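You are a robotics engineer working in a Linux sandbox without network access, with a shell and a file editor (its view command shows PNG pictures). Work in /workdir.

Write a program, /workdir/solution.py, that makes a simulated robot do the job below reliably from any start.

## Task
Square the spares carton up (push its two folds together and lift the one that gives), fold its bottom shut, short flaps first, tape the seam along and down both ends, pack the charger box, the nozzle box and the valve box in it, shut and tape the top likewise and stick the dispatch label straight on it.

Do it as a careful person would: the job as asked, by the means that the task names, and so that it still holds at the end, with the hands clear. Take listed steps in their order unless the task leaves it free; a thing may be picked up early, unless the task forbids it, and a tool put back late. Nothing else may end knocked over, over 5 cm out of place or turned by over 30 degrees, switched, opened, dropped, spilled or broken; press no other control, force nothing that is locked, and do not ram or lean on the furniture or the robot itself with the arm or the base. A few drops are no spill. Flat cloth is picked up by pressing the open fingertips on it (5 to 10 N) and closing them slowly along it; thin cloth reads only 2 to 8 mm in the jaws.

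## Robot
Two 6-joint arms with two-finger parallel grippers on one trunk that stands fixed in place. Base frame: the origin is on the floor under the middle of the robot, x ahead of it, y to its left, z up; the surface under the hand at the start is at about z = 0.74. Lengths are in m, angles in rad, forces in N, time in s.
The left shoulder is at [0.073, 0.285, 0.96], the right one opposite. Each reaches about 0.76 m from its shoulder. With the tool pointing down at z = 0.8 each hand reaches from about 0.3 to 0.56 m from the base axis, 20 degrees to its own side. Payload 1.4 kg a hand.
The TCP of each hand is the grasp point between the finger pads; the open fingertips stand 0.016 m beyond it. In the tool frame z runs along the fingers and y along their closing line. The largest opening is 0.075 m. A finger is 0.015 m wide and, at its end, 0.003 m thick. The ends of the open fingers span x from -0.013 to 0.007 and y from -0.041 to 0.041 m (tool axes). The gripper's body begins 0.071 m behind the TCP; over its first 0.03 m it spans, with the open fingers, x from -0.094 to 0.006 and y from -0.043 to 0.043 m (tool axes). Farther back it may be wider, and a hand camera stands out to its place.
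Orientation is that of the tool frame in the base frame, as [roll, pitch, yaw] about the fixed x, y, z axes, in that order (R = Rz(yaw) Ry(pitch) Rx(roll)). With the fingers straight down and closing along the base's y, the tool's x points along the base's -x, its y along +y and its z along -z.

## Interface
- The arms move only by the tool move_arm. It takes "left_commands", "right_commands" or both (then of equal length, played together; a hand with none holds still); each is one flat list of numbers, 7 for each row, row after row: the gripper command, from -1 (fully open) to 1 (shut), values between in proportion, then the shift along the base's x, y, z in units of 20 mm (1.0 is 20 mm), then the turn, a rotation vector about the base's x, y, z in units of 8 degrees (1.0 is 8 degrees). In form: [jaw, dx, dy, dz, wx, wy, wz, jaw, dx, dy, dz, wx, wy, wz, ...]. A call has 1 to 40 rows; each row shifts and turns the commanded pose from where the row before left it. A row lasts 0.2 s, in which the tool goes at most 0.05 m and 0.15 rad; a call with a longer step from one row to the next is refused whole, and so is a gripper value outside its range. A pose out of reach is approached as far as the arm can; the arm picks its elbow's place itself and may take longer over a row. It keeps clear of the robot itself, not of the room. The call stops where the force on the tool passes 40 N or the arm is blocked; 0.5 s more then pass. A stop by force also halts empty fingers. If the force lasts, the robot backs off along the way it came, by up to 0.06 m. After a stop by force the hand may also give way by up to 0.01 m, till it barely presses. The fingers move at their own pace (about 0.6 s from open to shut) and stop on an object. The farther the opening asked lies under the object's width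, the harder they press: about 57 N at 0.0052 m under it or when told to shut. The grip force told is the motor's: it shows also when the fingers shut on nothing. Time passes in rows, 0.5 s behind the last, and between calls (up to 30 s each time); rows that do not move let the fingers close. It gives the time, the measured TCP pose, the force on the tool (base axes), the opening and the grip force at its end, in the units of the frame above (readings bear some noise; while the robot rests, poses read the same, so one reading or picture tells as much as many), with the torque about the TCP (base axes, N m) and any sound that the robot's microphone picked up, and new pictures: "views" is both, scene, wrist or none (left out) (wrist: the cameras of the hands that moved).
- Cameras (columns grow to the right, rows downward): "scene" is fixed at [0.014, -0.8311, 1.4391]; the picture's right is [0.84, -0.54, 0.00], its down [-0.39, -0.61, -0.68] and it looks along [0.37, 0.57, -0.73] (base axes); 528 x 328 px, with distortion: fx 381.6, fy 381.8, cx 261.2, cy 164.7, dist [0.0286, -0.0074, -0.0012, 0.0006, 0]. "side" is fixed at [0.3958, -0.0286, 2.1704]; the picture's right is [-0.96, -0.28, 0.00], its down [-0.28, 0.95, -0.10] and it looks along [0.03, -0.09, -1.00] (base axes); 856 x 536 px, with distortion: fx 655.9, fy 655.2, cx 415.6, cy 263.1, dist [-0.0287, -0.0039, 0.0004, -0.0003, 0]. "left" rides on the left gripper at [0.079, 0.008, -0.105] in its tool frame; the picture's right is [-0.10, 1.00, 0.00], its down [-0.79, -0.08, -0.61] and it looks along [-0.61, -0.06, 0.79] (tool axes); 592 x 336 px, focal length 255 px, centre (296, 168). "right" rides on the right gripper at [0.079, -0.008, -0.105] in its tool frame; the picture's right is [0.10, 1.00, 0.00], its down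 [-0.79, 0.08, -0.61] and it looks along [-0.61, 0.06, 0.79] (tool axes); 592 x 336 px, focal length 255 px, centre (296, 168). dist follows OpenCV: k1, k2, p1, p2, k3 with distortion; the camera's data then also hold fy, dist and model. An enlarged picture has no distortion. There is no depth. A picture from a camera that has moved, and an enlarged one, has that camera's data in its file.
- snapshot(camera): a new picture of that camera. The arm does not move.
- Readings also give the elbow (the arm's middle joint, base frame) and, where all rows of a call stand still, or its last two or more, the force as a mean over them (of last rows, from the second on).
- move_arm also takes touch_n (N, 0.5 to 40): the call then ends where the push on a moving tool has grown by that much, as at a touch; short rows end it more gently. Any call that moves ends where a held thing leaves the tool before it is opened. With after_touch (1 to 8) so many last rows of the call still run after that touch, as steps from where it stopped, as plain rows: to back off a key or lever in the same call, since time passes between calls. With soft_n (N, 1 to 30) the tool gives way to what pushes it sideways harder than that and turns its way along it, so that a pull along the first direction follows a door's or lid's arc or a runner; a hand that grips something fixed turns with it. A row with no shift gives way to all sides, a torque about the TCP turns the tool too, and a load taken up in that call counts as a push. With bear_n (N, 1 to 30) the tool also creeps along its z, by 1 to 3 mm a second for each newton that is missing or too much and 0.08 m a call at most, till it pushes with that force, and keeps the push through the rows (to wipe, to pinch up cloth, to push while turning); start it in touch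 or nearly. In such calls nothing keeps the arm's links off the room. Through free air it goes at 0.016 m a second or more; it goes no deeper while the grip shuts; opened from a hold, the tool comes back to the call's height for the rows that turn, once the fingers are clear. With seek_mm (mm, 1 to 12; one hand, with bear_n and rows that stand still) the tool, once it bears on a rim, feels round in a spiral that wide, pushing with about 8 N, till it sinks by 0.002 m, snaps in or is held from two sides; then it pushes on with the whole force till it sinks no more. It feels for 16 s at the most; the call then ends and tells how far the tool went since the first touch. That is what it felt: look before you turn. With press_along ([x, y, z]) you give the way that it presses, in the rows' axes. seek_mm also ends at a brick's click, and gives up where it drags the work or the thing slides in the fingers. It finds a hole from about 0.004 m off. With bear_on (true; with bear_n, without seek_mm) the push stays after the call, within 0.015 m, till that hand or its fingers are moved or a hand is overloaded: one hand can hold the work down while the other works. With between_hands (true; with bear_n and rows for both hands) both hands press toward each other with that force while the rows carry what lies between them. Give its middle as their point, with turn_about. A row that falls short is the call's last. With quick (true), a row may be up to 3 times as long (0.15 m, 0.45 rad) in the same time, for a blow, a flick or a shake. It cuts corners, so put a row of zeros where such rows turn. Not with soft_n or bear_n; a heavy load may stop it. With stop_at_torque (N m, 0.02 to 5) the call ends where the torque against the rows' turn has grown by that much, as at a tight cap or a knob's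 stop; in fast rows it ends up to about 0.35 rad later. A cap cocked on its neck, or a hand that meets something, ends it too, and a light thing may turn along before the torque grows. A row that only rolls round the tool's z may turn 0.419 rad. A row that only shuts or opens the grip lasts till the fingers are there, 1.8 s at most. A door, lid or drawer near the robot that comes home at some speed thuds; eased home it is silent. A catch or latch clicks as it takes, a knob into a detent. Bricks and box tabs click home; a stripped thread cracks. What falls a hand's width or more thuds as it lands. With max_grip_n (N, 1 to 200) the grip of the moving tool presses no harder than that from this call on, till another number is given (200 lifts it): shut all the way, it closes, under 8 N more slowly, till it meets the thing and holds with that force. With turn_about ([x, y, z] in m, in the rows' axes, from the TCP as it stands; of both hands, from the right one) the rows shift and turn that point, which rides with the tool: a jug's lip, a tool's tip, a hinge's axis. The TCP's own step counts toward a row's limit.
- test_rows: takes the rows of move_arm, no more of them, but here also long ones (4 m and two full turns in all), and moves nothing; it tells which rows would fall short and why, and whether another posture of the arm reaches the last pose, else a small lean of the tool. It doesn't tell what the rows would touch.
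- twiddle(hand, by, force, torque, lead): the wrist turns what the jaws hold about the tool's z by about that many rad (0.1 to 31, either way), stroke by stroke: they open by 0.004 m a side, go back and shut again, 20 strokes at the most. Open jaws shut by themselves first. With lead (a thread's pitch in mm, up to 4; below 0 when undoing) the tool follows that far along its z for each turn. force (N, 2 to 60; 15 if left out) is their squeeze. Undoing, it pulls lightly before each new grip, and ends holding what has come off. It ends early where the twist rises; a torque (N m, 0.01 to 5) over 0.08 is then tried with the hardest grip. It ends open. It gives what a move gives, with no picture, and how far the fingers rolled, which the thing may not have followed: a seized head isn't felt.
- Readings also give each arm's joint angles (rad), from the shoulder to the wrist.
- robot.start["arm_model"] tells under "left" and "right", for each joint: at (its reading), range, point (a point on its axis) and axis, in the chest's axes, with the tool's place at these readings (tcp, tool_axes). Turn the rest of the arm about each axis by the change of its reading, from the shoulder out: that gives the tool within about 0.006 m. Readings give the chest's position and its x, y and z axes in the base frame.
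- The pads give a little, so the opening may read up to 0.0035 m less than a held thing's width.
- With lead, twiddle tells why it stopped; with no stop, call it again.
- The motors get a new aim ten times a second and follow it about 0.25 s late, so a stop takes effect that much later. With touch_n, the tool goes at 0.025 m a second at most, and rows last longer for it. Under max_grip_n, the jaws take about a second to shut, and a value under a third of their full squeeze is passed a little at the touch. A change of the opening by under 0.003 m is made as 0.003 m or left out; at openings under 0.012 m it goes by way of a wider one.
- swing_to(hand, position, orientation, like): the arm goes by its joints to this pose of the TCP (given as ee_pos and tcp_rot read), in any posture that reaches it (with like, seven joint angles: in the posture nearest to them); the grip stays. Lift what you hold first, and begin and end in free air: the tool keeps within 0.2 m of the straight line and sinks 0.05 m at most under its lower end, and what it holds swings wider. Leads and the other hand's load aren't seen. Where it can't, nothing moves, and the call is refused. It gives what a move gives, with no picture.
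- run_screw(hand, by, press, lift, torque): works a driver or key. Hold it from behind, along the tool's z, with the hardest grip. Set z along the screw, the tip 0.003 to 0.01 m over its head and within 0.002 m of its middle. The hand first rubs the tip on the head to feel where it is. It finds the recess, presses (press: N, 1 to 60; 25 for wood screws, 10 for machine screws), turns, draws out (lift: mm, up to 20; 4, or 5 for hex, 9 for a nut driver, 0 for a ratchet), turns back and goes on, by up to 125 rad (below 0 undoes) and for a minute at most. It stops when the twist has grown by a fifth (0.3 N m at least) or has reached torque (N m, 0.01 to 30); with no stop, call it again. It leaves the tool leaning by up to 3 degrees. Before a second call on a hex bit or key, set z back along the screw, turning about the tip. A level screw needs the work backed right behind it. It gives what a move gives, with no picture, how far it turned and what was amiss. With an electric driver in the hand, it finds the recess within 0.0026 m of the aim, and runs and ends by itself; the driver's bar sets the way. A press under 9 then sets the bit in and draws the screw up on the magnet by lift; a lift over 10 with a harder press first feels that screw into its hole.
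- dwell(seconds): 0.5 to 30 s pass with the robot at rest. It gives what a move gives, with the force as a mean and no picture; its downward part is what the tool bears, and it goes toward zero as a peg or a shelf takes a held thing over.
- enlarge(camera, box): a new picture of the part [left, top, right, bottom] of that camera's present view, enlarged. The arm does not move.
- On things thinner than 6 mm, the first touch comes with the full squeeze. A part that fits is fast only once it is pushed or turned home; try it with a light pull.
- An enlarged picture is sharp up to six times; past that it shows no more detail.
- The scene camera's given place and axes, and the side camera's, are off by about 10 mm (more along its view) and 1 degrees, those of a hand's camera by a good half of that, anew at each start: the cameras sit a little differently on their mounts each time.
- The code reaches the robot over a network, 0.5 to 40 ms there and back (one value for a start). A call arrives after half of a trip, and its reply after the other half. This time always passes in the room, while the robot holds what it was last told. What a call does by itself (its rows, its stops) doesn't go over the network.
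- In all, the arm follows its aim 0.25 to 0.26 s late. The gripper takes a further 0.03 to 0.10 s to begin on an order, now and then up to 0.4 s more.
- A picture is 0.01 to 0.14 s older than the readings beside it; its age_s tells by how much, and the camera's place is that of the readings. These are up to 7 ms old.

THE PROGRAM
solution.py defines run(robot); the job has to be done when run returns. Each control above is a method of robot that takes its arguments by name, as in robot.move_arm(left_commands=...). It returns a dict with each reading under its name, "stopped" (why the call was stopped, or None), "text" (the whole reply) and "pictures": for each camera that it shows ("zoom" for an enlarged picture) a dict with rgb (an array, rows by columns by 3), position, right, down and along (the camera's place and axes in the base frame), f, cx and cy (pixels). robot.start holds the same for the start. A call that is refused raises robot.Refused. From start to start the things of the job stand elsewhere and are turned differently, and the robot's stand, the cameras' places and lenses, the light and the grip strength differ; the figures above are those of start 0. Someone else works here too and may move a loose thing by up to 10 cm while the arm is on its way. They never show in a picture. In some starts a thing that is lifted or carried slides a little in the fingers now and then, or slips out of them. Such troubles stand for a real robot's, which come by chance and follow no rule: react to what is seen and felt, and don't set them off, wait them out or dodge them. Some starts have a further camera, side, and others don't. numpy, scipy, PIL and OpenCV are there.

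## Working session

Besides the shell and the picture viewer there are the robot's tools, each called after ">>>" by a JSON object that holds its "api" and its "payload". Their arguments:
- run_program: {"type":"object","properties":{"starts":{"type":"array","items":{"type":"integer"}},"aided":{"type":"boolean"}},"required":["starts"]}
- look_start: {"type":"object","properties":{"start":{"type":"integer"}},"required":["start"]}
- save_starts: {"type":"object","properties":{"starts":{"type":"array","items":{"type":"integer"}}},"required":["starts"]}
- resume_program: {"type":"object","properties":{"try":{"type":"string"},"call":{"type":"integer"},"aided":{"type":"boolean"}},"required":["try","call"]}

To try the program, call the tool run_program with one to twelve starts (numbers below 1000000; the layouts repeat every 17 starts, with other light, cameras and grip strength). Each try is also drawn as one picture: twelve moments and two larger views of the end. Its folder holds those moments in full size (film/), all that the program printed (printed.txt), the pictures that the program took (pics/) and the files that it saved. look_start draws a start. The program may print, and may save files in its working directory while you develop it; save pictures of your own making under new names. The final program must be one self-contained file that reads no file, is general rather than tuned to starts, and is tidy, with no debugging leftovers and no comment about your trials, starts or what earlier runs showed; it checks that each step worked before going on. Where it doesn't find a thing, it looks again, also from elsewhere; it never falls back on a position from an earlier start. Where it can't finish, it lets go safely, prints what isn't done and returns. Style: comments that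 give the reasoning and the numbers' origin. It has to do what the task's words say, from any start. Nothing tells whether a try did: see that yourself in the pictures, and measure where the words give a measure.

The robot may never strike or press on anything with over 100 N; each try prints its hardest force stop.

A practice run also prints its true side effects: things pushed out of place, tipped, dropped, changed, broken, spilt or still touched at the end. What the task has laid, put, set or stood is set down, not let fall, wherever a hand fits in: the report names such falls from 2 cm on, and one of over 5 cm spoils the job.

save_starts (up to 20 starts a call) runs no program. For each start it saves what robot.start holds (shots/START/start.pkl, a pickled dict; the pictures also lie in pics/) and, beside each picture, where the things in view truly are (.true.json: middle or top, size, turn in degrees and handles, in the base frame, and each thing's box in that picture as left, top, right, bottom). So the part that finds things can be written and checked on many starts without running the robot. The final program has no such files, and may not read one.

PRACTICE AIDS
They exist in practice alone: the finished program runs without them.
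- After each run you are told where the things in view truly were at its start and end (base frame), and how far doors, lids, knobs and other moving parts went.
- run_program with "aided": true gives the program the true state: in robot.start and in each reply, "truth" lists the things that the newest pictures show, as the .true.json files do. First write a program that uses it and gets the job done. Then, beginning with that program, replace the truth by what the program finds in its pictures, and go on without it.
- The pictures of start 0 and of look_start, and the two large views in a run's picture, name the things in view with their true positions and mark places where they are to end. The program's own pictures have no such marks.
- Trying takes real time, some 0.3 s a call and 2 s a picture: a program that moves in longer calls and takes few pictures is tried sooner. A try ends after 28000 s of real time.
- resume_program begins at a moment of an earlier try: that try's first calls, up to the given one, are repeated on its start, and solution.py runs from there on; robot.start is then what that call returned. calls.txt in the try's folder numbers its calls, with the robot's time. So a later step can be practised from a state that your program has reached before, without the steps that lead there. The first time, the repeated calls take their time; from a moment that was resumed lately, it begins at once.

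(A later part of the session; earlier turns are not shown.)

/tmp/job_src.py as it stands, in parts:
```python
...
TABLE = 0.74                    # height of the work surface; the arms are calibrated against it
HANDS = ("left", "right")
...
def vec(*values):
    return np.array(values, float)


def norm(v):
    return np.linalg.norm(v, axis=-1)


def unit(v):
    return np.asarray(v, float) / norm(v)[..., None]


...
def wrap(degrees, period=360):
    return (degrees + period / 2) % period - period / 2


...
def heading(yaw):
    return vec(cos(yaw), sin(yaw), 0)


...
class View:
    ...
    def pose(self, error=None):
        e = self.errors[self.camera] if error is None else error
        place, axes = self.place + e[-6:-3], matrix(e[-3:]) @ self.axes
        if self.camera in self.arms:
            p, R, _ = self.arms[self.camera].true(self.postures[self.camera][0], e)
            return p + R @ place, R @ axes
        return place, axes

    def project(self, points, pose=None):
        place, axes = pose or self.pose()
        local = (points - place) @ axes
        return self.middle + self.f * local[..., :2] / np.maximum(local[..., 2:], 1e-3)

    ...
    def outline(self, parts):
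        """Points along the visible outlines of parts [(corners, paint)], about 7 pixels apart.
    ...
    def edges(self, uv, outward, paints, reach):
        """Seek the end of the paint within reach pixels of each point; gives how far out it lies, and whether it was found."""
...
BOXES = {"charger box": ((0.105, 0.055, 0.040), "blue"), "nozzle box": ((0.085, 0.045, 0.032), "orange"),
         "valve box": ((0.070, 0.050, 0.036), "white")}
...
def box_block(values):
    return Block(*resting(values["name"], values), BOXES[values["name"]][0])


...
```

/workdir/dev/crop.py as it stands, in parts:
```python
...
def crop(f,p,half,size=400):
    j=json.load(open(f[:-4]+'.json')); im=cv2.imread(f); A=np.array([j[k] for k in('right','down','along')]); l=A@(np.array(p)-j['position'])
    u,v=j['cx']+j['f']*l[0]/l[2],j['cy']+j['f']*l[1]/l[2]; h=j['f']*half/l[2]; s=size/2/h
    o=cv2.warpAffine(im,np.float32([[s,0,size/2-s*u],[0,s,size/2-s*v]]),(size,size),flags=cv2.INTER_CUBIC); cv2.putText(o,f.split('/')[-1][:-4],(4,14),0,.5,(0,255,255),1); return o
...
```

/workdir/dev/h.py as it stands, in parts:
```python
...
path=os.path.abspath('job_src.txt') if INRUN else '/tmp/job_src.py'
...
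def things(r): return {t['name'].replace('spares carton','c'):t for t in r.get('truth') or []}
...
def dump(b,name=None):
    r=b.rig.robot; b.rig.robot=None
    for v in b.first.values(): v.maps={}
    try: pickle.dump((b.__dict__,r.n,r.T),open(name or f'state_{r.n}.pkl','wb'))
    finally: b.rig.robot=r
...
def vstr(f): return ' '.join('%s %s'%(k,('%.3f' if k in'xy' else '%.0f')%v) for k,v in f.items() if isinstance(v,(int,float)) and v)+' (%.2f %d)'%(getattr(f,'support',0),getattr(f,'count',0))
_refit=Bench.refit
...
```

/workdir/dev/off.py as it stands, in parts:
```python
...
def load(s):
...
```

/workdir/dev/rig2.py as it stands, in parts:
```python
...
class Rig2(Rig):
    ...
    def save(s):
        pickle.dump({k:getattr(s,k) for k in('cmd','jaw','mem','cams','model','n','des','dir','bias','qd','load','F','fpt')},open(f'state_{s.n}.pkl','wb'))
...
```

```bash
cd /workdir; dev/P 093_start32 676 679 .42 .19 .76 .12; cp pics/a.png pics/b.png; dev/P 093_start33 720 723 .685 .215 .76 .12; python -c "
from PIL import Image
a,b=Image.open('pics/b.png'),Image.open('pics/a.png'); S=Image.new('RGB',(max(a.width,b.width),a.height+b.height)); S.paste(a,(0,0)); S.paste(b,(0,a.height)); S.save('pics/a.png'); print(S.size)"; dev/G 093_start25 0 2000 220 | grep -E "box|trouble|RECOV|inside|relay|take |held|down|open" | sed -n '8,60p' | cut -c1-190
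```

```text
[(677, '728_right.png'), (678, '729_zoom.png'), (679, '730_zoom.png')]
[(721, '771_left.png'), (722, '772_zoom.png'), (723, '773_zoom.png')]
(1120, 1680)
639 DONE lay_down 1 
653  ["left (row 1: the arm can't take that pose from this posture; short by 0.0 m and 0.052 rad)"]
667 refresh charger box x 0.521 y 0.245 yaw -161 (0.60 148) | cha -3,3,0(0.60 148)
667 box charger box left [0.06 48 1 10 0 ] (180, 0) 0.993 
672 glance charger box x 0.522 y 0.246 yaw -160 (0.91 122) | cha -3,3,1(0.91 122)
676 take [0.001 -0 0.001] | sh 88 b -,91,-,90 t 0,0,-1,1.2 0.424,-0.176,0.792 yaw -63 
686 held slid [5 -1 3] turned [-1 1 0] (0.91 96) | vs truth [6 -1 3]
690 down [-0.005 0.006 -0.013] | sh 88 b 95,91,90,90 t -,0,-1,1.2 0.424,-0.176,0.792 yaw -63 | l [-5 6 -13] [0 0 -3]
693 open [-0.006 0.007 -0.014] | sh 88 b 95,90,90,90 t -,0,-1,1.2 0.424,-0.176,0.792 yaw -63 
696 inside charger box 0.96446604 
696 DONE pack_box charger box 1 
702 refresh nozzle box x 0.245 y 0.152 yaw -111 (0.51 121) | noz -3,2,1(0.51 121)
702 box nozzle box right [0.03 8 1 16 0 ] (180, 0) 0.779 
707 glance nozzle box x 0.252 y 0.155 yaw -111 (0.70 104) | noz 4,6,1(0.70 104)
711 take [-0 0 -0.002] | sh 88 b 95,-,90,90 t 0,-,-1,1 0.424,-0.176,0.792 yaw -63 
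721 held slid [5 0 -3] turned [0 -0 -0] (0.88 68) | vs truth [1 2 -2]
725 down [-0.005 -0.003 -0.004] | sh 88 b 95,90,90,90 t -,0,-1,1 0.424,-0.176,0.792 yaw -63 | r [-5 -3 -4] [0 0 -2]
728 open [0.001 -0.003 -0.002] | sh 88 b 95,90,90,90 t -,0,-1,1 0.424,-0.176,0.792 yaw -63 
731 inside nozzle box 0.95868903 
731 DONE pack_box nozzle box 1 
737 refresh valve box x 0.342 y 0.232 yaw -179 (0.68 141) | val -4,1,1(0.68 141)
737 box valve box right [0.045 16 -1 4 0 ] (180, 12) 0.236 
737 relay 0.465 -0.03 -40 (180, 0) 1 
742 glance valve box x 0.343 y 0.231 yaw -180 (0.76 103) | val -3,1,0(0.76 103)
746 take [0.002 -0 0 ] | sh 88 b -,90,-,90 t 0,0,-1,1 0.424,-0.176,0.792 yaw -63 
753 held slid [-4 -0 2] turned [-0 -8 0] (0.41 25) | vs truth [8 -2 0]
757 down [-0.002 0.005 -0.001] | sh 88 b 95,-,90,90 t 0,-,-1,1 0.424,-0.176,0.792 yaw -63 | l [-2 5 -1] [0 -1 -4]
760 open [-0.004 0.01 -0.004] | sh 88 b 95,-,90,90 t 0,-,-1,1 0.424,-0.176,0.792 yaw -63 
767 refresh valve box x 0.456 y -0.019 yaw -40 (0.67 130) | val 0,3,1(0.67 130)
767 box right [0.015 8 -1 4 0 ] (180, -12) 1.0 
772 glance valve box x 0.461 y -0.019 yaw -40 (0.60 81) | val 3,3,1(0.60 81)
776 take [0.002 0.002 0.002] | sh 88 b 95,90,90,90 t 0,-,-1,- 0.424,-0.176,0.792 yaw -63 
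786 held slid [12 -1 12] turned [0 17 -1] (0.67 41) | vs truth [8 -12 -8]
790 down [-0.004 0.005 -0.008] | sh 88 b 95,90,90,90 t 0,-,-1,1 0.424,-0.176,0.792 yaw -63 | r [-4 5 -8] [0 0 0]
793 open [-0.005 0.008 -0.011] | sh 88 b 90,90,90,90 t 0,-,-1,1 0.424,-0.176,0.792 yaw -63 
796 inside valve box 1.341389 
796 DONE pack_box valve box 1 
831 trouble: a move was stopped: stopped in row 2 (left hand): the arm was blocked; the commanded pose is now the measured one ['push_short:1911', 'press:1747', 'move:457', 'play:411']
853 RECOVERED
888 trouble: a move was stopped: stopped in row 2 (left hand): the arm was blocked; the commanded pose is now the measured one ['push_short:1911', 'press:1747', 'move:457', 'play:411']
910 RECOVERED
945 trouble: a move was stopped: stopped in row 2 (left hand): the arm was blocked; the commanded pose is now the measured one ['push_short:1911', 'press:1747', 'move:457', 'play:411']
967 RECOVERED
1002 trouble: a move was stopped: stopped in row 2 (left hand): the arm was blocked; the commanded pose is now the measured one ['push_short:1911', 'press:1747', 'move:457', 'play:411']
1024 RECOVERED
1059 trouble: a move was stopped: stopped in row 2 (left hand): the arm was blocked; the commanded pose is now the measured one ['push_short:1911', 'press:1747', 'move:457', 'play:411']
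1081 RECOVERED
1116 trouble: a move was stopped: stopped in row 2 (left hand): the arm was blocked; the commanded pose is now the measured one ['push_short:1911', 'press:1747', 'move:457', 'play:411']
1138 RECOVERED
```

View /workdir/pics/a.png

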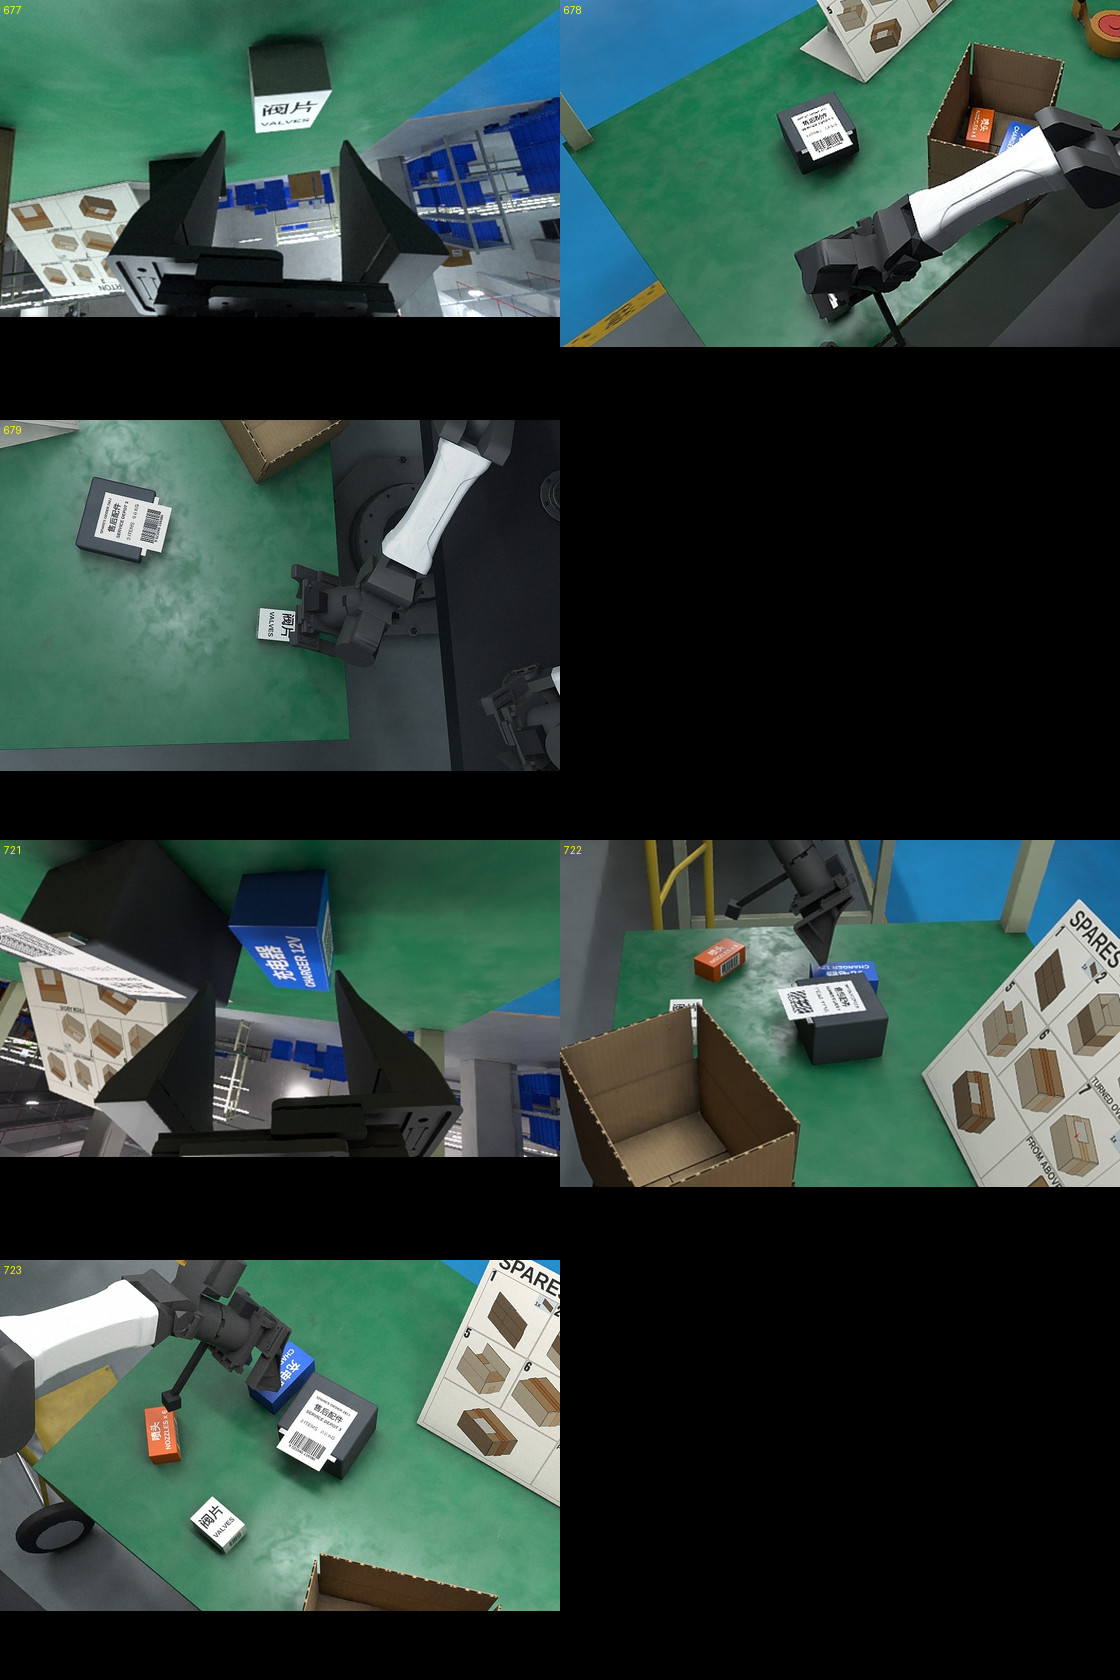

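```bash
cd /workdir; cat src/d_things.py | sed -n 1,190p | grep -vE '^\s*$' | sed -n '1,20p;88,175p'; cat dev/h.py; cat src/z_job.py
```

```text
# ---------------------------------------------------------------------------------------------
# The things of the job, with their sizes as measured
# ---------------------------------------------------------------------------------------------
LENGTH, WIDTH, BOARD, FLAP = 0.24, 0.17, 0.0035, 0.086      # inside length and width of the carton
SHORT_WALL, LONG_WALL = 0.093, 0.101                        # the long flaps hinge one board higher
SHORTS, LONGS = ("left end", "right end"), ("near", "far")
FLAPS = SHORTS + LONGS
class Carton:
    """The carton from its values: x, y, yaw, shear (the angle at its left fold) and the upper flaps' angles.
    u runs along its length to the robot's right, w across it away from the robot. It is either "lying" on a long
    wall, with the end that will be the upper one toward the robot, or stands on its other end, which may be "sealed".
    Own axes: u, across, and along the tube toward the upper flaps. Flaps stand at 0 and are shut at 90."""
    def __init__(self, values):
        self.values = values
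        self.yaw, self.shear, self.lying, self.sealed = (values[key] for key in ("yaw", "shear", "lying", "sealed"))
        self.foot = LONG_WALL / 2 + (BOARD / 2 if self.sealed else FLAP)        # from the middle to the end that it stands on
        self.u = heading(self.yaw)
        self.w = np.cross(Z, self.u)
        if self.lying:
            self.axes, height = np.column_stack([self.u, Z, -self.w]), BOARD + WIDTH / 2 * sin(self.shear)
            (top_face(placed(values, (0, 0), (*LABEL, FEEDER[2]))), "thing")]
def leaflet_front(values):
    depth, width, height = LEAFLET
    axes = turn(Z, values["yaw"]) @ turn(Y, np.degrees(np.arctan2(depth / 2, height)))
    return Block(placed(values, (-depth / 4, 0), LEAFLET).centre, axes, (0.002, width, np.hypot(depth / 2, height)))
def leaflet_model(values):
    return [(leaflet_front(values).corners(), "white")]
# The tape gun's own axes: forward along the handle, toward the side that leads when taping, and along the roll.
# It lies on the table with the third pointing down.
HANDLE = Block((-0.095, 0.0175, 0), np.eye(3), (0.126, 0.022, 0.027))
ROLL, ROLL_RADIUS, HUB_RADIUS, GUN_HALF = vec(0.031, -0.007, 0), 0.054, 0.036, 0.029
ROLLER, ROLLER_RADIUS = vec(0.136, 0.053, 0), 0.012
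CIRCLE = np.array([heading(a) for a in range(0, 360, 15)])
GUN_SPHERES = np.vstack([beads((-0.148, 0.0175, 0), (-0.04, 0.0175, 0), 0.017, 0.017, 7),
                         [[*(ROLL + 0.03 * c + Z * z), 0.025] for c in CIRCLE[::3] for z in (-0.006, 0.006)],
                         beads(ROLLER - Z * 0.018, ROLLER + Z * 0.018, 0.012, 0.012, 3),
                         beads((0.11, 0.035, -0.015), (0.11, 0.035, 0.015), 0.015, 0.015, 2), [[-0.04, -0.022, 0.018, 0.016]]])
def gun_parts(origin, axes):
    """The handle, the roll, and the hub that shows on one face of the roll."""
    parts = [(HANDLE.corners(), "red"), (np.vstack([ROLL + ROLL_RADIUS * CIRCLE + Z * z for z in (-0.025, 0.025)]), "roll"),
             (ROLL + HUB_RADIUS * CIRCLE - Z * 0.025, "red")]
    return [(origin + corners @ axes.T, paint) for corners, paint in parts]
# The ways in which a loose thing can rest: which of its own directions points down, and how high its origin then lies.
# The first is the proper one. After a fall, the gun may stand on its roll, on its roller, or lie on its other side.
RESTS = {"gun": [(Z, GUN_HALF), (-heading(69.3), 0.05), (heading(97.1), 0.048), (-Z, GUN_HALF)],
         **{name: [(-axis, size @ axis / 2) for axis in (Z, Y, X)] for name, (size, _) in BOXES.items()}}
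def resting(name, values):
    """A loose thing's origin and axes."""
    down, height = RESTS[name][values.get("rest", 0)]
    return vec(values["x"], values["y"], TABLE + height), frame(-Z, heading(values["yaw"])) @ frame(down, Z if down[0] == -1 else X).T
def lying_gun(values):
    return resting("gun", values)
def gun_model(values):
    return gun_parts(*lying_gun(values))
MODELS = dict(dict.fromkeys(BOXES, box_model), feeder=feeder_model, leaflet=leaflet_model, gun=gun_model, carton=carton_model)
def obstacle(name, values):
    """The blocks that the arms have to keep clear of."""
    if name == "carton":
        return Carton(values).blocks()
    if name == "leaflet":
        return [leaflet_front(values), placed(values, (LEAFLET[0] / 4, 0), LEAFLET * vec(0.5, 1, 1))]
    if name == "feeder":
        return [placed(values, (FEEDER_BACK, 0), FEEDER), Block(vec(values["x"], values["y"], TABLE + FEEDER[2]), turn(Z, values["yaw"]), (*LABEL, 0.002))]
    if name == "gun":
        origin, axes = lying_gun(values)
        return [Block(origin + axes @ centre, axes, size) for centre, size in
                ((HANDLE.centre, (0.126, 0.024, 0.032)), ((0.02, -0.007, 0), (0.135, 0.11, 0.058)), ((0.115, 0.04, 0), (0.07, 0.05, 0.058)))]
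    return [box_block(values)]
"""dev harness: builds src/*.py into the module job, logs, pickles"""
import os
os.environ.setdefault('OPENBLAS_NUM_THREADS','1'); os.environ.setdefault('OMP_NUM_THREADS','1')
import sys,glob,pickle,time,types,json,traceback,hashlib
SRC=''.join(open(f).read() for f in sorted(glob.glob('/workdir/src/*.py')))
INRUN='/runs/' in os.getcwd()
path=os.path.abspath('job_src.txt') if INRUN else '/tmp/job_src.py'
open(path,'w').write(SRC)
job=types.ModuleType('job'); sys.modules['job']=job; exec(compile(SRC,path,'exec'),job.__dict__)
from job import *
cv2.setNumThreads(1)
np.set_printoptions(precision=3,suppress=True,linewidth=220,legacy='1.25')
Top=[c for c in job.__dict__.values() if isinstance(c,type) and issubclass(c,Bench)][-1]
def things(r): return {t['name'].replace('spares carton','c'):t for t in r.get('truth') or []}
VERBOSE=[0]; DEV=[]
class Dev:
    """wraps the robot: counts calls, keeps the truth, logs"""
    def __init__(s,robot,n=0):
        s.robot=robot; s.start=robot.start; s.Refused=robot.Refused; s.n=n; s.T=things(robot.start); s.fresh=set(s.T); s.t=robot.start.get('time_s',0); s.f=open('log.txt','w') if INRUN else sys.stdout; s.last=robot.start; DEV.append(s)
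    def log(s,*a): print(f'[{s.n} {s.t:.0f}s]',*a,file=s.f); s.f.flush()
    def __getattr__(s,name):
        def call(**k):
            r=getattr(s.robot,name)(**k); s.n+=1; s.t=r.get('time_s',s.t); s.last=r
            if name in('snapshot','enlarge'): t=things(r); s.T.update(t); s.fresh=set(t)
            x=[l[:90] for l in r['text'].split('\n') if l.lower().startswith(('heard','sound'))]+[l[:5]+l[l.find('(row'):][:110] for l in r['text'].split('\n') if 'out of reach' in l]
            if VERBOSE[0] and name=='move_arm': s.log([l for l in r['text'].split('\n') if not l.startswith(('left_','right_','time_s','chest'))])
            if x: s.log('  ',x)
            return r
        return call
def dump(b,name=None):
    r=b.rig.robot; b.rig.robot=None
    for v in b.first.values(): v.maps={}
    try: pickle.dump((b.__dict__,r.n,r.T),open(name or f'state_{r.n}.pkl','wb'))
    finally: b.rig.robot=r
def old(b):
    c=b.things['carton']; [b.__dict__.setdefault(k,v) for k,v in dict(fallen=set(),hidden={},whim=0.,stuck=0,rubbed=False,label=None,packed=[],taped=0,maybe=[],gun_home=None,gun_left=None,taken=None).items()]; b.taken=b.taken if b.taken and len(b.taken)==4 else None
    if 'table_edges' not in b.__dict__: b.table_edges=np.array([[-1.,0,b.table_edge],[0,1,-.4]])
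    if 'gains' not in b.__dict__:
        b.gains={k:np.ones(3) for k in b.errors}
        for v in b.first.values(): v.gains=b.gains
    if 'rests' in c: r=c.pop('rests'); c.update(lying=r=='lying',sealed=r=='base')
def restore(robot,name):
    D,n,T=pickle.load(open(name if name[0]=='/' else '/workdir/runs/'+name,'rb')); b=Top.__new__(Top); b.__dict__.update(D)
    [a.__dict__.setdefault('unsure',False) for a in b.arms.values()]
    old(b); d=Dev(robot,n); d.T=dict(T,**d.T); b.rig.robot=d; b.rig.read(robot.start); return b,d
def begin(robot):
    """a bench after its survey, from the cache if this start was surveyed before"""
    d=Dev(robot); b=Top(d); f='/workdir/dev/cache/'+hashlib.md5(np.round(robot.start['pictures']['scene']['position'],4).tobytes()).hexdigest()[:8]+'.pkl'
    if os.path.exists(f):
        b.things,e,b.table_edges,T=pickle.load(open(f,'rb')); b.unseen=[]; old(b); d.T=dict(T,**d.T)
        for k in e: b.errors[k][:]=e[k]
    else:
        b.survey(); pickle.dump((b.things,b.errors,b.table_edges,d.T),open(f,'wb')); d.log(compare(b,d.T),b.spot())
    return b,d
JLOG=[]
_call=Rig.call
def call(r,control,**k):
    o=_call(r,control,**k)
    if control=='move_arm' and INRUN:
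        for a in r.arms.values():
            if a.name+'_commands' in k: JLOG.append((r.robot.n,a.name,a.solve(*a.command)[0],a.q,a.aim,a.drift.copy(),a.bias.copy(),a.push,a.weight,sys._getframe(2).f_code.co_name))
        if len(JLOG)%20<2: pickle.dump(JLOG,open('joints.pkl','wb'))
    return o
Rig.call=call
def cstr(T,fresh=None):
    g=lambda n:(T['c '+n]['now'] if 'c '+n in T and (fresh is None or 'c '+n in fresh) else None)
    f=lambda v:'-' if v is None else '%.0f'%v if abs(v)>9 or abs(v)<1 else '%.1f'%v
    t=T.get('c') if fresh is None or 'c' in fresh else None
    sh=[v for v in(g('left wall'),g('right wall')) if v is not None]
    o='sh '+f(sh[0] if sh else None)
    for e in('bottom','top'): o+=' %s '%e[0]+','.join(f(g(f'{k} {e} flap')) for k in('left','right','front','back'))
    if t: o+=' wall(%.3f,%.3f,%.3f) yaw %.0f tilt %.0f'%(*t['centre'],t['yaw'],t['tilt'])
    return o
def note(b,*a,truth=True):
    d=b.rig.robot; o=''
    if a[0]=='DONE' and INRUN: dump(b)
    if truth and INRUN and d.start.get('truth') is not None:
        d.snapshot(camera='side' if 'side' in b.first else 'scene'); o=cstr(d.T,d.fresh)
    d.log(*[round(x,3) if isinstance(x,float) else x for x in a],'|',o,'|',*['%s miss%s felt%s'%(h[0],np.round(r.miss()*1e3).astype(int),np.round(r.felt()).astype(int)) for h,r in b.arms.items() if r.push.any()])
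Bench.note=note
def vstr(f): return ' '.join('%s %s'%(k,('%.3f' if k in'xy' else '%.0f')%v) for k,v in f.items() if isinstance(v,(int,float)) and v)+' (%.2f %d)'%(getattr(f,'support',0),getattr(f,'count',0))
_refit=Bench.refit
def refit(b,name,views,*a,**k):
    old=b.things[name]; ok=_refit(b,name,views,*a,**k); f=b.things[name]; d=b.rig.robot; who=sys._getframe(1).f_code.co_name
    if who=='glance' and (name!=sys._getframe(1).f_locals['target']) and np.hypot(f['x']-old['x'],f['y']-old['y'])<.008: return ok
    d.log(who,name,vstr(f) if ok else 'NOT FOUND','|',cstr(d.T,d.fresh) if name=='carton' else compare(b,d.T,name))
    if INRUN:
        for v in views: v.maps={}
        pickle.dump((name,old,f,views,d.T),open(f'fit_{d.n}{name[0]}.pkl','wb'))
    return ok
Bench.refit=refit
def compare(b,T,only=None):
    o=[]
    for n,tn,dy,per in(('gun','red tape gun',0,360),('feeder','dispatch label',90,360),('leaflet','carton leaflet',90,360),('charger box',0,0,180),('nozzle box',0,0,180),('valve box',0,90,180)):
        t=T.get(tn or n); v=b.things.get(n)
        if only and n!=only: continue
        if t and v: o.append('%s %d,%d,%.0f(%.2f %d)'%(n[:3],(v['x']-t['centre'][0])*1e3,(v['y']-t['centre'][1])*1e3,wrap(v['yaw']-t['yaw']-dy,per),getattr(v,'support',0),getattr(v,'count',0)))
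        elif not v: o.append(n[:3]+' MISSING')
    return ' '.join(o)
def steps(b,d,*names):
    """run steps, saving the state after each"""
    try:
        for n in names:
            getattr(b,n)() if isinstance(n,str) else n(); dump(b); d.log('DONE',n if isinstance(n,str) else '')
    finally: d.log('cpu %.0f'%time.process_time())
def why(b,hand,ways,*without,touched=(),beside=None):
    a=b.arms[hand]; o=[]
    for i,w in enumerate(ways):
        q,sp=a.joints(w); m=np.minimum(q-RANGE[:,0],RANGE[:,1]-q)-vec(0,0,0,0,.25,0); S=a.spheres(q,ways[0].jaw)
        body=np.delete(S,15+np.flatnonzero(hand_spheres(0)[:,2]>TIP-.04),axis=0)
        g={n:min(k.gap(S).min() for k in obstacle(n,v)) for n,v in b.things.items() if n not in without}
        g.update(table=(body[:,2]-body[:,3]).min()-TABLE,self=sphere_gap(S[15:],S[:9]),body=min(k.gap(S[3:]).min() for k in BODY))
        if len(touched): g['touched']=min(k.gap(body).min() for k in touched)
        if beside: ot=b.arms[HANDS[hand=='left']]; bw=beside[min(i,len(beside)-1)]; g['arm']=sphere_gap(S,ot.spheres(ot.joints(bw)[0],beside[0].jaw))
        n=min(g,key=g.get); o.append('J%d %.2f%s %s %d'%(m.argmin()+1,m.min(),' reach %.3f'%sp if sp<.03 else '',n[:5],g[n]*1e3))
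    return ' | '.join(o)

_init=Trouble.__init__
def tinit(s,*a):
    _init(s,*a)
    if DEV: DEV[-1].log('trouble:',str(a[0])[:150],[f'{f.name}:{f.lineno}' for f in traceback.extract_stack()[:-1] if 'job_src' in f.filename][-4:])
Trouble.__init__=tinit

SPLIT=[0]
_move=Rig.move
def move(r,speed=.1,swivel=35,rate=20,wait=0,**ways):
    n=max(len(w) if isinstance(w,list) else 1 for w in ways.values())
    if not SPLIT[0] or n==1: return _move(r,speed,swivel,rate,wait,**ways)
    ways={k:w if isinstance(w,list) else [w] for k,w in ways.items()}
    for i in range(n):
        _move(r,speed,swivel,rate,wait*(i==n-1),**{k:w[min(i,len(w)-1)] for k,w in ways.items()}); SPLIT[0].note('  .',i)
Rig.move=move

def note_gun(b,f,views,hand):
    d=b.rig.robot; p,R,_=b.arms[hand].true(); o,a=held(f); n=min([n for n in ('red tape gun',*BOXES) if n in d.T],key=lambda n:norm(d.T[n]['centre']-p),default=None); t=d.T.get(n)
    d.log('held slid',np.round(f['slid']*1e3),'turned',np.round(np.degrees(f['turned'])),'(%.2f %d)'%(f.support,f.count),'| vs truth',np.round((p+R@o-t['centre'])*1e3) if t and n in d.fresh else '-')
    if INRUN:
        for v in views: v.maps={}
        pickle.dump((f,views,d.T),open(f'gun_{d.n}.pkl','wb'))
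Bench.note_gun=note_gun
def note_crash(b,e):
    if not isinstance(e,Trouble): b.rig.robot.log('CRASH',traceback.format_exc()[-700:])
Bench.note_crash=note_crash
_att=Job.attempt
def attempt(b,step,*a):
    t=b.taped; ok=_att(b,step,*a)
    if ok and step.__name__ not in('check_hold','get_clear','put_back','take_stock'): b.note('DONE',step.__name__,*a,t,truth=False)
    return ok
Job.attempt=attempt
def peek(b,tag):
    d=b.rig.robot
    if INRUN:
        v=b.first['side' if 'side' in b.first else 'scene']; b.zooms(b.carton.top+Z*.02,.13); t=d.T.get('dispatch label') or {}
        d.log(tag,t.get('centre'),t.get('yaw'),t.get('tilt'),t.get('foot_top_z'),cstr(d.T,d.fresh)[-42:],*[np.round(a.miss()*1e3) for a in b.arms.values()])
Bench.peek=peek
_post=Arm.posture; BENT=[0]
def posture(a,way):
    q=_post(a,way); t=np.degrees(norm(rotvec(a.true(q)[1]@way.R.T)))
    if t>BENT[0]+2.5 and DEV:
        BENT[0]=t; DEV[-1].log('bent',a.name,round(t),'J%d'%(np.argmin(np.minimum(q-RANGE[:,0],RANGE[:,1]-q)-vec(0,0,0,0,.1,0))+1),[f.name for f in traceback.extract_stack()[:-1] if 'job_src' in f.filename][-3:-1])
    if t<.5 and a.name==getattr(Arm,'last',None): BENT[0]=0
    if t>=.5: Arm.last=a.name
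    return q
Arm.posture=posture
def whole(robot,state=None,limit=4):
    """the whole job, with logs; gives up after so many recoveries"""
    if state: b,d=restore(robot,state+'.pkl')
    else: d=Dev(robot); b=Top(d)
    count=[0]; ts=Job.take_stock; sv=Bench.survey
    def take_stock(s):
        count[0]+=1
        if count[0]>limit: raise KeyboardInterrupt
        ts(s); d.log('RECOVERED'); dump(s)
    def survey(s): sv(s); d.log(compare(s,d.T),np.round(s.spot(),3),np.round(list(s.gains.values()),2)[:,::2].ravel())
    Job.take_stock=take_stock; Bench.survey=survey
    try:
        b.work(b.next_step); left=b.finish(); d.log('END',left,compare(b,d.T,'gun'))
    except KeyboardInterrupt: d.log('GAVE UP')
    except Exception: d.log('CRASH',traceback.format_exc()[-900:])
    d.log('cpu %.0f'%time.process_time())
PEEK=[0]
def note_peek(b,tag):
    if INRUN and PEEK[0]:
        a=b.arms['left']; b.snap('left'); b.zooms(a.tip(),.06); b.rig.robot.log(tag,np.round(a.miss()*1e3),a.width)
Bench.note_peek=note_peek
def note_find(b,name,views,fits):
    if len({f.get('rest') for f in fits})<2: return
    d=b.rig.robot; best={}
    for f in sorted(fits,key=Fit.merit): best[f['rest']]=f
    t=d.T.get('red tape gun' if name=='gun' else name) or {}
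    d.log('find',name,*['r%d %.3f,%.3f,%.0f (%.2f %d);'%(r,f['x'],f['y'],wrap(f['yaw']),f.support,f.count) for r,f in sorted(best.items())],'| truth',t.get('centre'),t.get('yaw'),t.get('tilt'))
    if INRUN:
        for v in views: v.maps={}
        pickle.dump((name,fits,views,d.T),open(f'find_{d.n}{name[0]}.pkl','wb'))
Bench.note_find=note_find
Bench.note_why=lambda b,*a,**k: b.rig.robot.log('   ',why(b,*a,**k))


# ---------------------------------------------------------------------------------------------
# The job
# ---------------------------------------------------------------------------------------------

class Job(Righter):
    """Takes the steps in their order, and picks up again after a mishap."""

    def check_hold(self):
        """What has slipped out of a hand is to be sought under it."""
        self.rig.call("dwell", seconds=1.5)     # fingers that have lost their hold shut meanwhile
        if self.taken:
            name, hand, values, _ = self.taken
            arm = self.arms[hand]
            if not (arm.weight and arm.holds()):
                x, y, _ = arm.here().p + arm.here().R @ arm.weight_at
                self.things[name], self.taken = dict(values, x=x, y=y), None
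                self.fallen.add(name)
                arm.let_go()

    def get_clear(self):
        """Both hands draw back, the right one first as the left may be steadying the carton."""
        with suppress(Trouble):     # where they push against each other, both have to ease off at once
            self.rig.move(**{hand: Way(*arm.true()[:2]) for hand, arm in self.arms.items()})
        for arm in list(self.arms.values())[::-1]:
            with suppress(Trouble):
                if arm.holds() and not arm.weight:
                    self.rig.grip(arm.name, min(arm.width + 0.035, OPEN))
                self.rig.move(speed=0.06, **{arm.name: arm.here().back(0.03).shifted(Z * 0.025)})
        for arm in list(self.arms.values()) * 2:
            with suppress(Trouble):
                if not arm.weight:
                    self.park(arm.name)

    def put_back(self):
        """What is still carried after a mishap goes back to where it lay."""
        if self.taken:
            name, hand, values, pick = self.taken
            self.return_gun() if name == "gun" else self.put_box(hand, values, *pick[1:])
            self.park(hand)

    def take_stock(self):
        """See how things stand after a mishap."""
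        if self.unseen:
            return
        guesses = [self.carton.but(**variant) for variant in ({}, *self.maybe)]
        self.see_carton(*[c.sheared(shear).values for c in guesses for shear in ([c.shear] if c.sealed else (2.2, 30, 58, 86) if c.lying else (65, 90, 115))])
        for name in BOXES:
            if name in self.things and self.carton.sealed and not self.carton.lying and norm((self.centre(name) - self.carton.centre)[:2]) < 0.16:
                self.check_in(name)
        self.refresh(*[name for name in LOOSE if name in self.things])
        if "gun" in self.things:
            self.keep_home()

    def next_step(self):
        """What is to be done now, as things stand: the step and its arguments."""
        if self.unseen:
            return self.survey,
        if self.taken:
            return self.put_back,
        for name in LOOSE:
            if self.things.get(name, {}).get("rest"):
                return self.set_right, name
        carton = self.carton
        if carton.lying:
            return self.square if carton.shear < 70 else self.stand_up,
        if self.taped == 1 and not carton.sealed:
            return self.lay_down,
        if self.taped == 1 and len(self.packed) < len(BOXES):
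            return self.pack_box, next(name for name in BOXES if name not in self.packed)
        if self.taped < 2:
            return self.seal if min(carton.values[name] for name in LONGS) > 42 else self.shut,
        if not self.stuck:
            return self.stick_label if self.label else self.take_label,
        return None if self.rubbed else (self.rub_again,)

    def attempt(self, step, *arguments):
        """Whether a step went through. Whatever goes wrong in it, the hands must still be brought to safety."""
        try:
            step(*arguments)
        except Exception as trouble:
            print(f"{step.__name__}: {trouble}")
            self.note_crash(trouble)
            return False
        return True

    def work(self, next_step):
        """Take steps till none is left. One that has been begun seven times will not work out any more."""
        begun = Counter()
        while step := next_step():
            key = step[0].__name__, *step[1:], self.taped
            begun[key] += 1
            if begun[key] > 6:
                return
            self.whim = 0.25 * (begun[key] > 1)
            if not self.attempt(*step):
                for recovery in (self.check_hold, self.get_clear, self.put_back, self.check_hold, self.take_stock):
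                    self.attempt(recovery)

    def finish(self):
        """Check the label, put the gun straight and draw both hands back; gives what is not done."""
        angle = None
        with suppress(Trouble):
            angle = self.label_angle() if self.stuck else None
        self.gun_tidy = not self.gun_home
        self.work(lambda: None if self.gun_tidy else (self.tidy_gun,))
        for hand in HANDS * 2:
            with suppress(Trouble):
                self.park(hand)
        done = {"square the carton up": "carton" in self.things and self.carton.shear > 70, "shut and tape its bottom": self.taped > 0,
                **{"pack the " + name: name in self.packed for name in BOXES}, "shut and tape its top": self.taped > 1,
                "stick the label on straight": self.rubbed and angle is not None and abs(angle) < 5, "put the tape gun back": self.gun_tidy}
        return [what for what, is_done in done.items() if not is_done]


def run(robot):
    job = Job(robot)
    job.work(job.next_step)
    left_over = job.finish()
    print("Not done: " + "; ".join(left_over) if left_over else "The carton is packed, taped and labelled.")
```

```bash
cd /workdir; grep -n "BOXES = " -A32 src/d_things.py; ls runs/*/fit_*[cnv].pkl 2>/dev/null | wc -l; du -sh runs | cat; df -h /workdir | tail -1; for r in 084 085 089 091 092 093; do ls runs/${r}_*/fit_* 2>/dev/null | wc -l; done
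```

```text
98:BOXES = {"charger box": ((0.105, 0.055, 0.040), "blue"), "nozzle box": ((0.085, 0.045, 0.032), "orange"),
99-         "valve box": ((0.070, 0.050, 0.036), "white")}
100-LABEL, FEEDER, FEEDER_BACK = (0.114, 0.076), (0.118, 0.120, 0.075), 0.026   # the label's yaw points from its barcode to the feeder's back
101-LEAFLET = vec(0.193, 0.42, 0.265)                                           # a tent, its yaw from its front to its back
102-
103-
104-def box_parts(name, centre, axes):
105-    size, paint = BOXES[name]
106-    block = Block(centre, axes, size)
107-    # A white box's sides look dark in the shade, so only its top counts as white.
108-    return [(top_face(block) if paint == "white" else block.corners(), paint)]
109-
110-
111-def box_block(values):
112-    return Block(*resting(values["name"], values), BOXES[values["name"]][0])
113-
114-
115-def box_model(values):
116-    block = box_block(values)
117-    return [(block.corners(), "thing")] + box_parts(values["name"], block.centre, block.axes)
118-
119-
120-def feeder_model(values):
121-    return [(placed(values, (FEEDER_BACK, 0), FEEDER).corners(), "thing"), (top_face(placed(values, (0, 0), (*LABEL, FEEDER[2]))), "white"),
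122-            (top_face(placed(values, (0, 0), (*LABEL, FEEDER[2]))), "thing")]
123-
124-
125-def leaflet_front(values):
126-    depth, width, height = LEAFLET
127-    axes = turn(Z, values["yaw"]) @ turn(Y, np.degrees(np.arctan2(depth / 2, height)))
128-    return Block(placed(values, (-depth / 4, 0), LEAFLET).centre, axes, (0.002, width, np.hypot(depth / 2, height)))
129-
130-
1776
17G	runs
/dev/vda        252G   18G   64G  23% /
374
513
9
447
79
460
```

```bash
cd /workdir; cat > dev/boxeval.py <<'E'
"""offline: refit the boxes on saved views and compare with the truth"""
import sys; sys.path.insert(0,'/workdir/dev')
from h import *
import h,re
def cases(pat='0[89][0-9]'):
    for f in sorted(glob.glob(f'/workdir/runs/{pat}_*/fit_*[cnv].pkl')):
        try: name,old_,new,views,T=pickle.load(open(f,'rb'))
        except Exception: continue
        if name in BOXES and name in T and hasattr(views[0],'gains') and not old_.get('rest') and abs(T[name]['centre'][2]-TABLE-BOXES[name][0][2]/2)<.003: yield f,name,old_,new,views,T
def err(name,v,T):
    t=T[name]; d=vec(v['x'],v['y'])-t['centre'][:2]; u=heading(v['yaw'])[:2]
    return d@u*1e3,(d@vec(-u[1],u[0]))*1e3,wrap(v['yaw']-t['yaw']-90*(name[0]=='v'),180)
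class B(Bench):
    def __init__(s,name,v,views): s.things={name:v}; s._b=views[0].screens
    def blocks(s,*a): return s._b
if __name__=='__main__':
    k,K=int(sys.argv[1]),int(sys.argv[2]); out=[]
    for i,(f,name,old_,new,views,T) in enumerate(cases(sys.argv[4] if len(sys.argv)>4 else '0[89][0-9]')):
        if i%K!=k: continue
        nh=sum(v.camera in HANDS for v in views); d=min([norm(v.pose()[0]-T[name]['centre']) for v in views if v.camera in HANDS],default=9)
        if nh==1 and d>.25: continue
        b=B(name,old_,views); ok=h._refit(b,name,views); v=b.things[name]
        out.append((f.split('runs/')[1],name,nh,d,ok,*err(name,v,T),getattr(v,'support',0),getattr(v,'count',0),norm(err(name,old_,T)[:2])))
    pickle.dump(out,open(f'/tmp/be_{sys.argv[3]}_{k}.pkl','wb'))
E
cat > dev/BE <<'E'
#!/bin/bash
cd /workdir; [ -z "$NORUN" ] && { python dev/boxeval.py 0 2 $1 $2 & python dev/boxeval.py 1 2 $1 $2; wait; }
python - $1 <<'P'
import pickle,sys,numpy as np
o=sorted(sum([pickle.load(open(f'/tmp/be_{sys.argv[1]}_{k}.pkl','rb')) for k in(0,1)],[]))
for g in (1,2):
  for n in 'cnv':
    r=[x for x in o if x[1][0]==n and min(x[2],2)==g]; ok=[x for x in r if x[4]]; e=np.array([x[5:10] for x in ok])
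    print('glance' if g==1 else 'refresh',n,len(r),'lost',len(r)-len(ok),'rms',np.sqrt((e[:,:3]**2).mean(0)).round(1),'>12mm',(np.hypot(e[:,0],e[:,1])>12).sum(),'support 10/50%',np.percentile(e[:,3],[10,50]).round(2))
bad=[x for x in o if not x[4] or np.hypot(*x[5:7])>12 or abs(x[7])>6]
for x in bad[:28]: print(x[0],x[2],x[4],*['%.0f'%v for v in x[5:8]],'%.2f %d'%x[8:10],'old %.0f'%x[10])
P
E
chmod +x dev/BE; time dev/BE a
```

```text
glance c 39 lost 5 rms [6.  6.5 0.6] >12mm 7 support 10/50% [0.56 0.78]
glance n 33 lost 0 rms [5.9 8.  0.8] >12mm 5 support 10/50% [0.59 0.75]
glance v 35 lost 7 rms [6.1 7.7 0.9] >12mm 5 support 10/50% [0.53 0.67]
refresh c 85 lost 2 rms [3.9 6.4 0.8] >12mm 11 support 10/50% [0.46 0.61]
refresh n 86 lost 0 rms [3.4 7.2 0.6] >12mm 6 support 10/50% [0.45 0.61]
refresh v 104 lost 10 rms [4.9 7.  0.7] >12mm 10 support 10/50% [0.45 0.57]
084_start0/fit_683c.pkl 2 True -2 17 -0 0.73 132 old 18
084_start0/fit_683n.pkl 2 True 1 20 -1 0.57 58 old 12
084_start0/fit_683v.pkl 2 True 0 19 -1 0.63 86 old 17
084_start0/fit_892c.pkl 2 True -3 16 -1 0.62 142 old 17
084_start0/fit_897c.pkl 1 True -1 15 -0 0.80 98 old 16
084_start0/fit_920c.pkl 2 True 18 4 -0 0.69 166 old 19
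084_start0/fit_925c.pkl 1 True 18 5 -1 0.79 110 old 18
084_start0/fit_958n.pkl 1 True -4 22 -1 0.81 95 old 10
084_start0/fit_986v.pkl 2 True 1 19 -1 0.52 96 old 19
084_start0/fit_992v.pkl 1 True -1 19 -0 0.69 85 old 19
084_start2/fit_597c.pkl 1 True -7 -11 0 0.75 118 old 7
084_start6/fit_812v.pkl 1 False 37 -76 1 0.76 124 old 84
084_start6/fit_848v.pkl 1 True -12 2 -1 0.83 96 old 7
085_start0/fit_298c.pkl 2 True -3 18 -1 0.51 104 old 18
085_start0/fit_298n.pkl 2 True 1 21 -1 0.64 89 old 12
085_start0/fit_298v.pkl 2 True 1 20 -1 0.51 87 old 17
085_start0/fit_652c.pkl 2 True -3 18 0 0.70 145 old 18
085_start0/fit_652n.pkl 2 True 1 21 -1 0.55 67 old 21
085_start0/fit_652v.pkl 2 True 1 20 -1 0.61 95 old 20
085_start0/fit_686c.pkl 2 True -3 18 0 0.70 144 old 18
085_start0/fit_686n.pkl 2 True 1 21 -1 0.54 65 old 21
085_start0/fit_686v.pkl 2 True 1 20 -1 0.61 96 old 20
085_start0/fit_720c.pkl 2 True -3 18 0 0.69 143 old 18
085_start0/fit_720n.pkl 2 True 1 21 -1 0.54 62 old 21
085_start0/fit_720v.pkl 2 True 1 20 -1 0.59 91 old 20
085_start0/fit_754c.pkl 2 True -3 18 -1 0.52 104 old 18
085_start0/fit_754n.pkl 2 True 1 21 -1 0.60 74 old 21
085_start0/fit_754v.pkl 2 True 1 20 -1 0.50 78 old 20
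real	1m1.600s
user	1m40.714s
sys	0m4.597s
```

```bash
cd /workdir; python - <<'E'
import pickle,sys,numpy as np
o=sorted(sum([pickle.load(open(f'/tmp/be_a_{k}.pkl','rb')) for k in(0,1)],[]))
for x in o:
    if not x[4]: print(x[0],x[2],'old err %.0f'%x[10])
E
cat > dev/boxshow.py <<'E'
import sys; sys.path.insert(0,'/workdir/dev')
from boxeval import *
from PIL import Image,ImageDraw
tiles=[]
for f in sys.argv[1:]:
    name,old_,new,views,T=pickle.load(open('/workdir/runs/'+f,'rb'))
    r=fit(views,MODELS[name],old_,NEAR_SPREAD); print(f,vstr(r),r.seen,np.round(err(name,r,T)))
    for v in views[:4]:
        parts=MODELS[name](r); w,n,p=v.outline(parts); P=w@np.vstack([c for c,_ in parts]); pose=v.pose(); uv=v.project(P)
        if not len(uv): continue
        off,fo=v.edges(uv,unit((n@pose[1])[:,:2]),p,np.clip(.003*v.f/norm(P-pose[0]),2.5,50))
        c=v.project(box_block(r).centre); s=max(v.f*.085/norm(box_block(r).centre-pose[0]),30); k=150/s
        im=Image.fromarray(v.rgb).crop([int(x) for x in(*(c-s),*(c+s))]).resize((300,300),Image.LANCZOS); d=ImageDraw.Draw(im)
        for a,b,pp in zip((uv-np.floor(c-s))*k,fo,p):
            d.ellipse([*(a-(3 if pp=='thing' else 1.3)),*(a+(3 if pp=='thing' else 1.3))],outline='yellow' if b else 'red')
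        d.text((3,3),f[:16]+' '+v.camera,fill='white'); tiles.append(im)
S=Image.new('RGB',(1200,300*-(-len(tiles)//4)))
for i,t in enumerate(tiles): S.paste(t,(i%4*300,i//4*300))
S.save('/workdir/pics/a.png')
E
python dev/boxshow.py 093_start32/fit_679v.pkl 093_start33/fit_723c.pkl 093_start33/fit_971n.pkl 093_start33/fit_536v.pkl
```

```text
084_start6/fit_812v.pkl 1 old err 84
085_start10/fit_789v.pkl 2 old err 11
085_start4/fit_594c.pkl 2 old err 4
085_start4/fit_602c.pkl 3 old err 4
091_start12/fit_173v.pkl 2 old err 9
091_start12/fit_590v.pkl 2 old err 7
091_start12/fit_598v.pkl 3 old err 7
091_start12/fit_728v.pkl 2 old err 7
091_start12/fit_736v.pkl 3 old err 7
091_start12/fit_868v.pkl 2 old err 7
091_start12/fit_876v.pkl 3 old err 7
091_start5/fit_707v.pkl 2 old err 6
093_start32/fit_679v.pkl 1 old err 2
093_start32/fit_715v.pkl 1 old err 3
093_start32/fit_751v.pkl 1 old err 3
093_start32/fit_787v.pkl 1 old err 3
093_start32/fit_823v.pkl 1 old err 3
093_start32/fit_860v.pkl 1 old err 3
093_start33/fit_536v.pkl 2 old err 3
093_start33/fit_723c.pkl 1 old err 2
093_start33/fit_760c.pkl 1 old err 1
093_start33/fit_796c.pkl 1 old err 1
093_start33/fit_833c.pkl 1 old err 1
093_start33/fit_869c.pkl 1 old err 1
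093_start32/fit_679v.pkl x 0.441 y 0.187 yaw -6 (0.40 51) 129 [20. -1.  1.]
093_start33/fit_723c.pkl x 0.686 y 0.220 yaw -185 (0.35 67) 190 [-0. -6. -4.]
093_start33/fit_971n.pkl x 0.486 y 0.298 yaw -131 (0.45 66) 146 [-2. -0.  0.]
093_start33/fit_536v.pkl x 0.428 y 0.123 yaw -92 (0.39 62) 161 [-1. -0. -0.]
```

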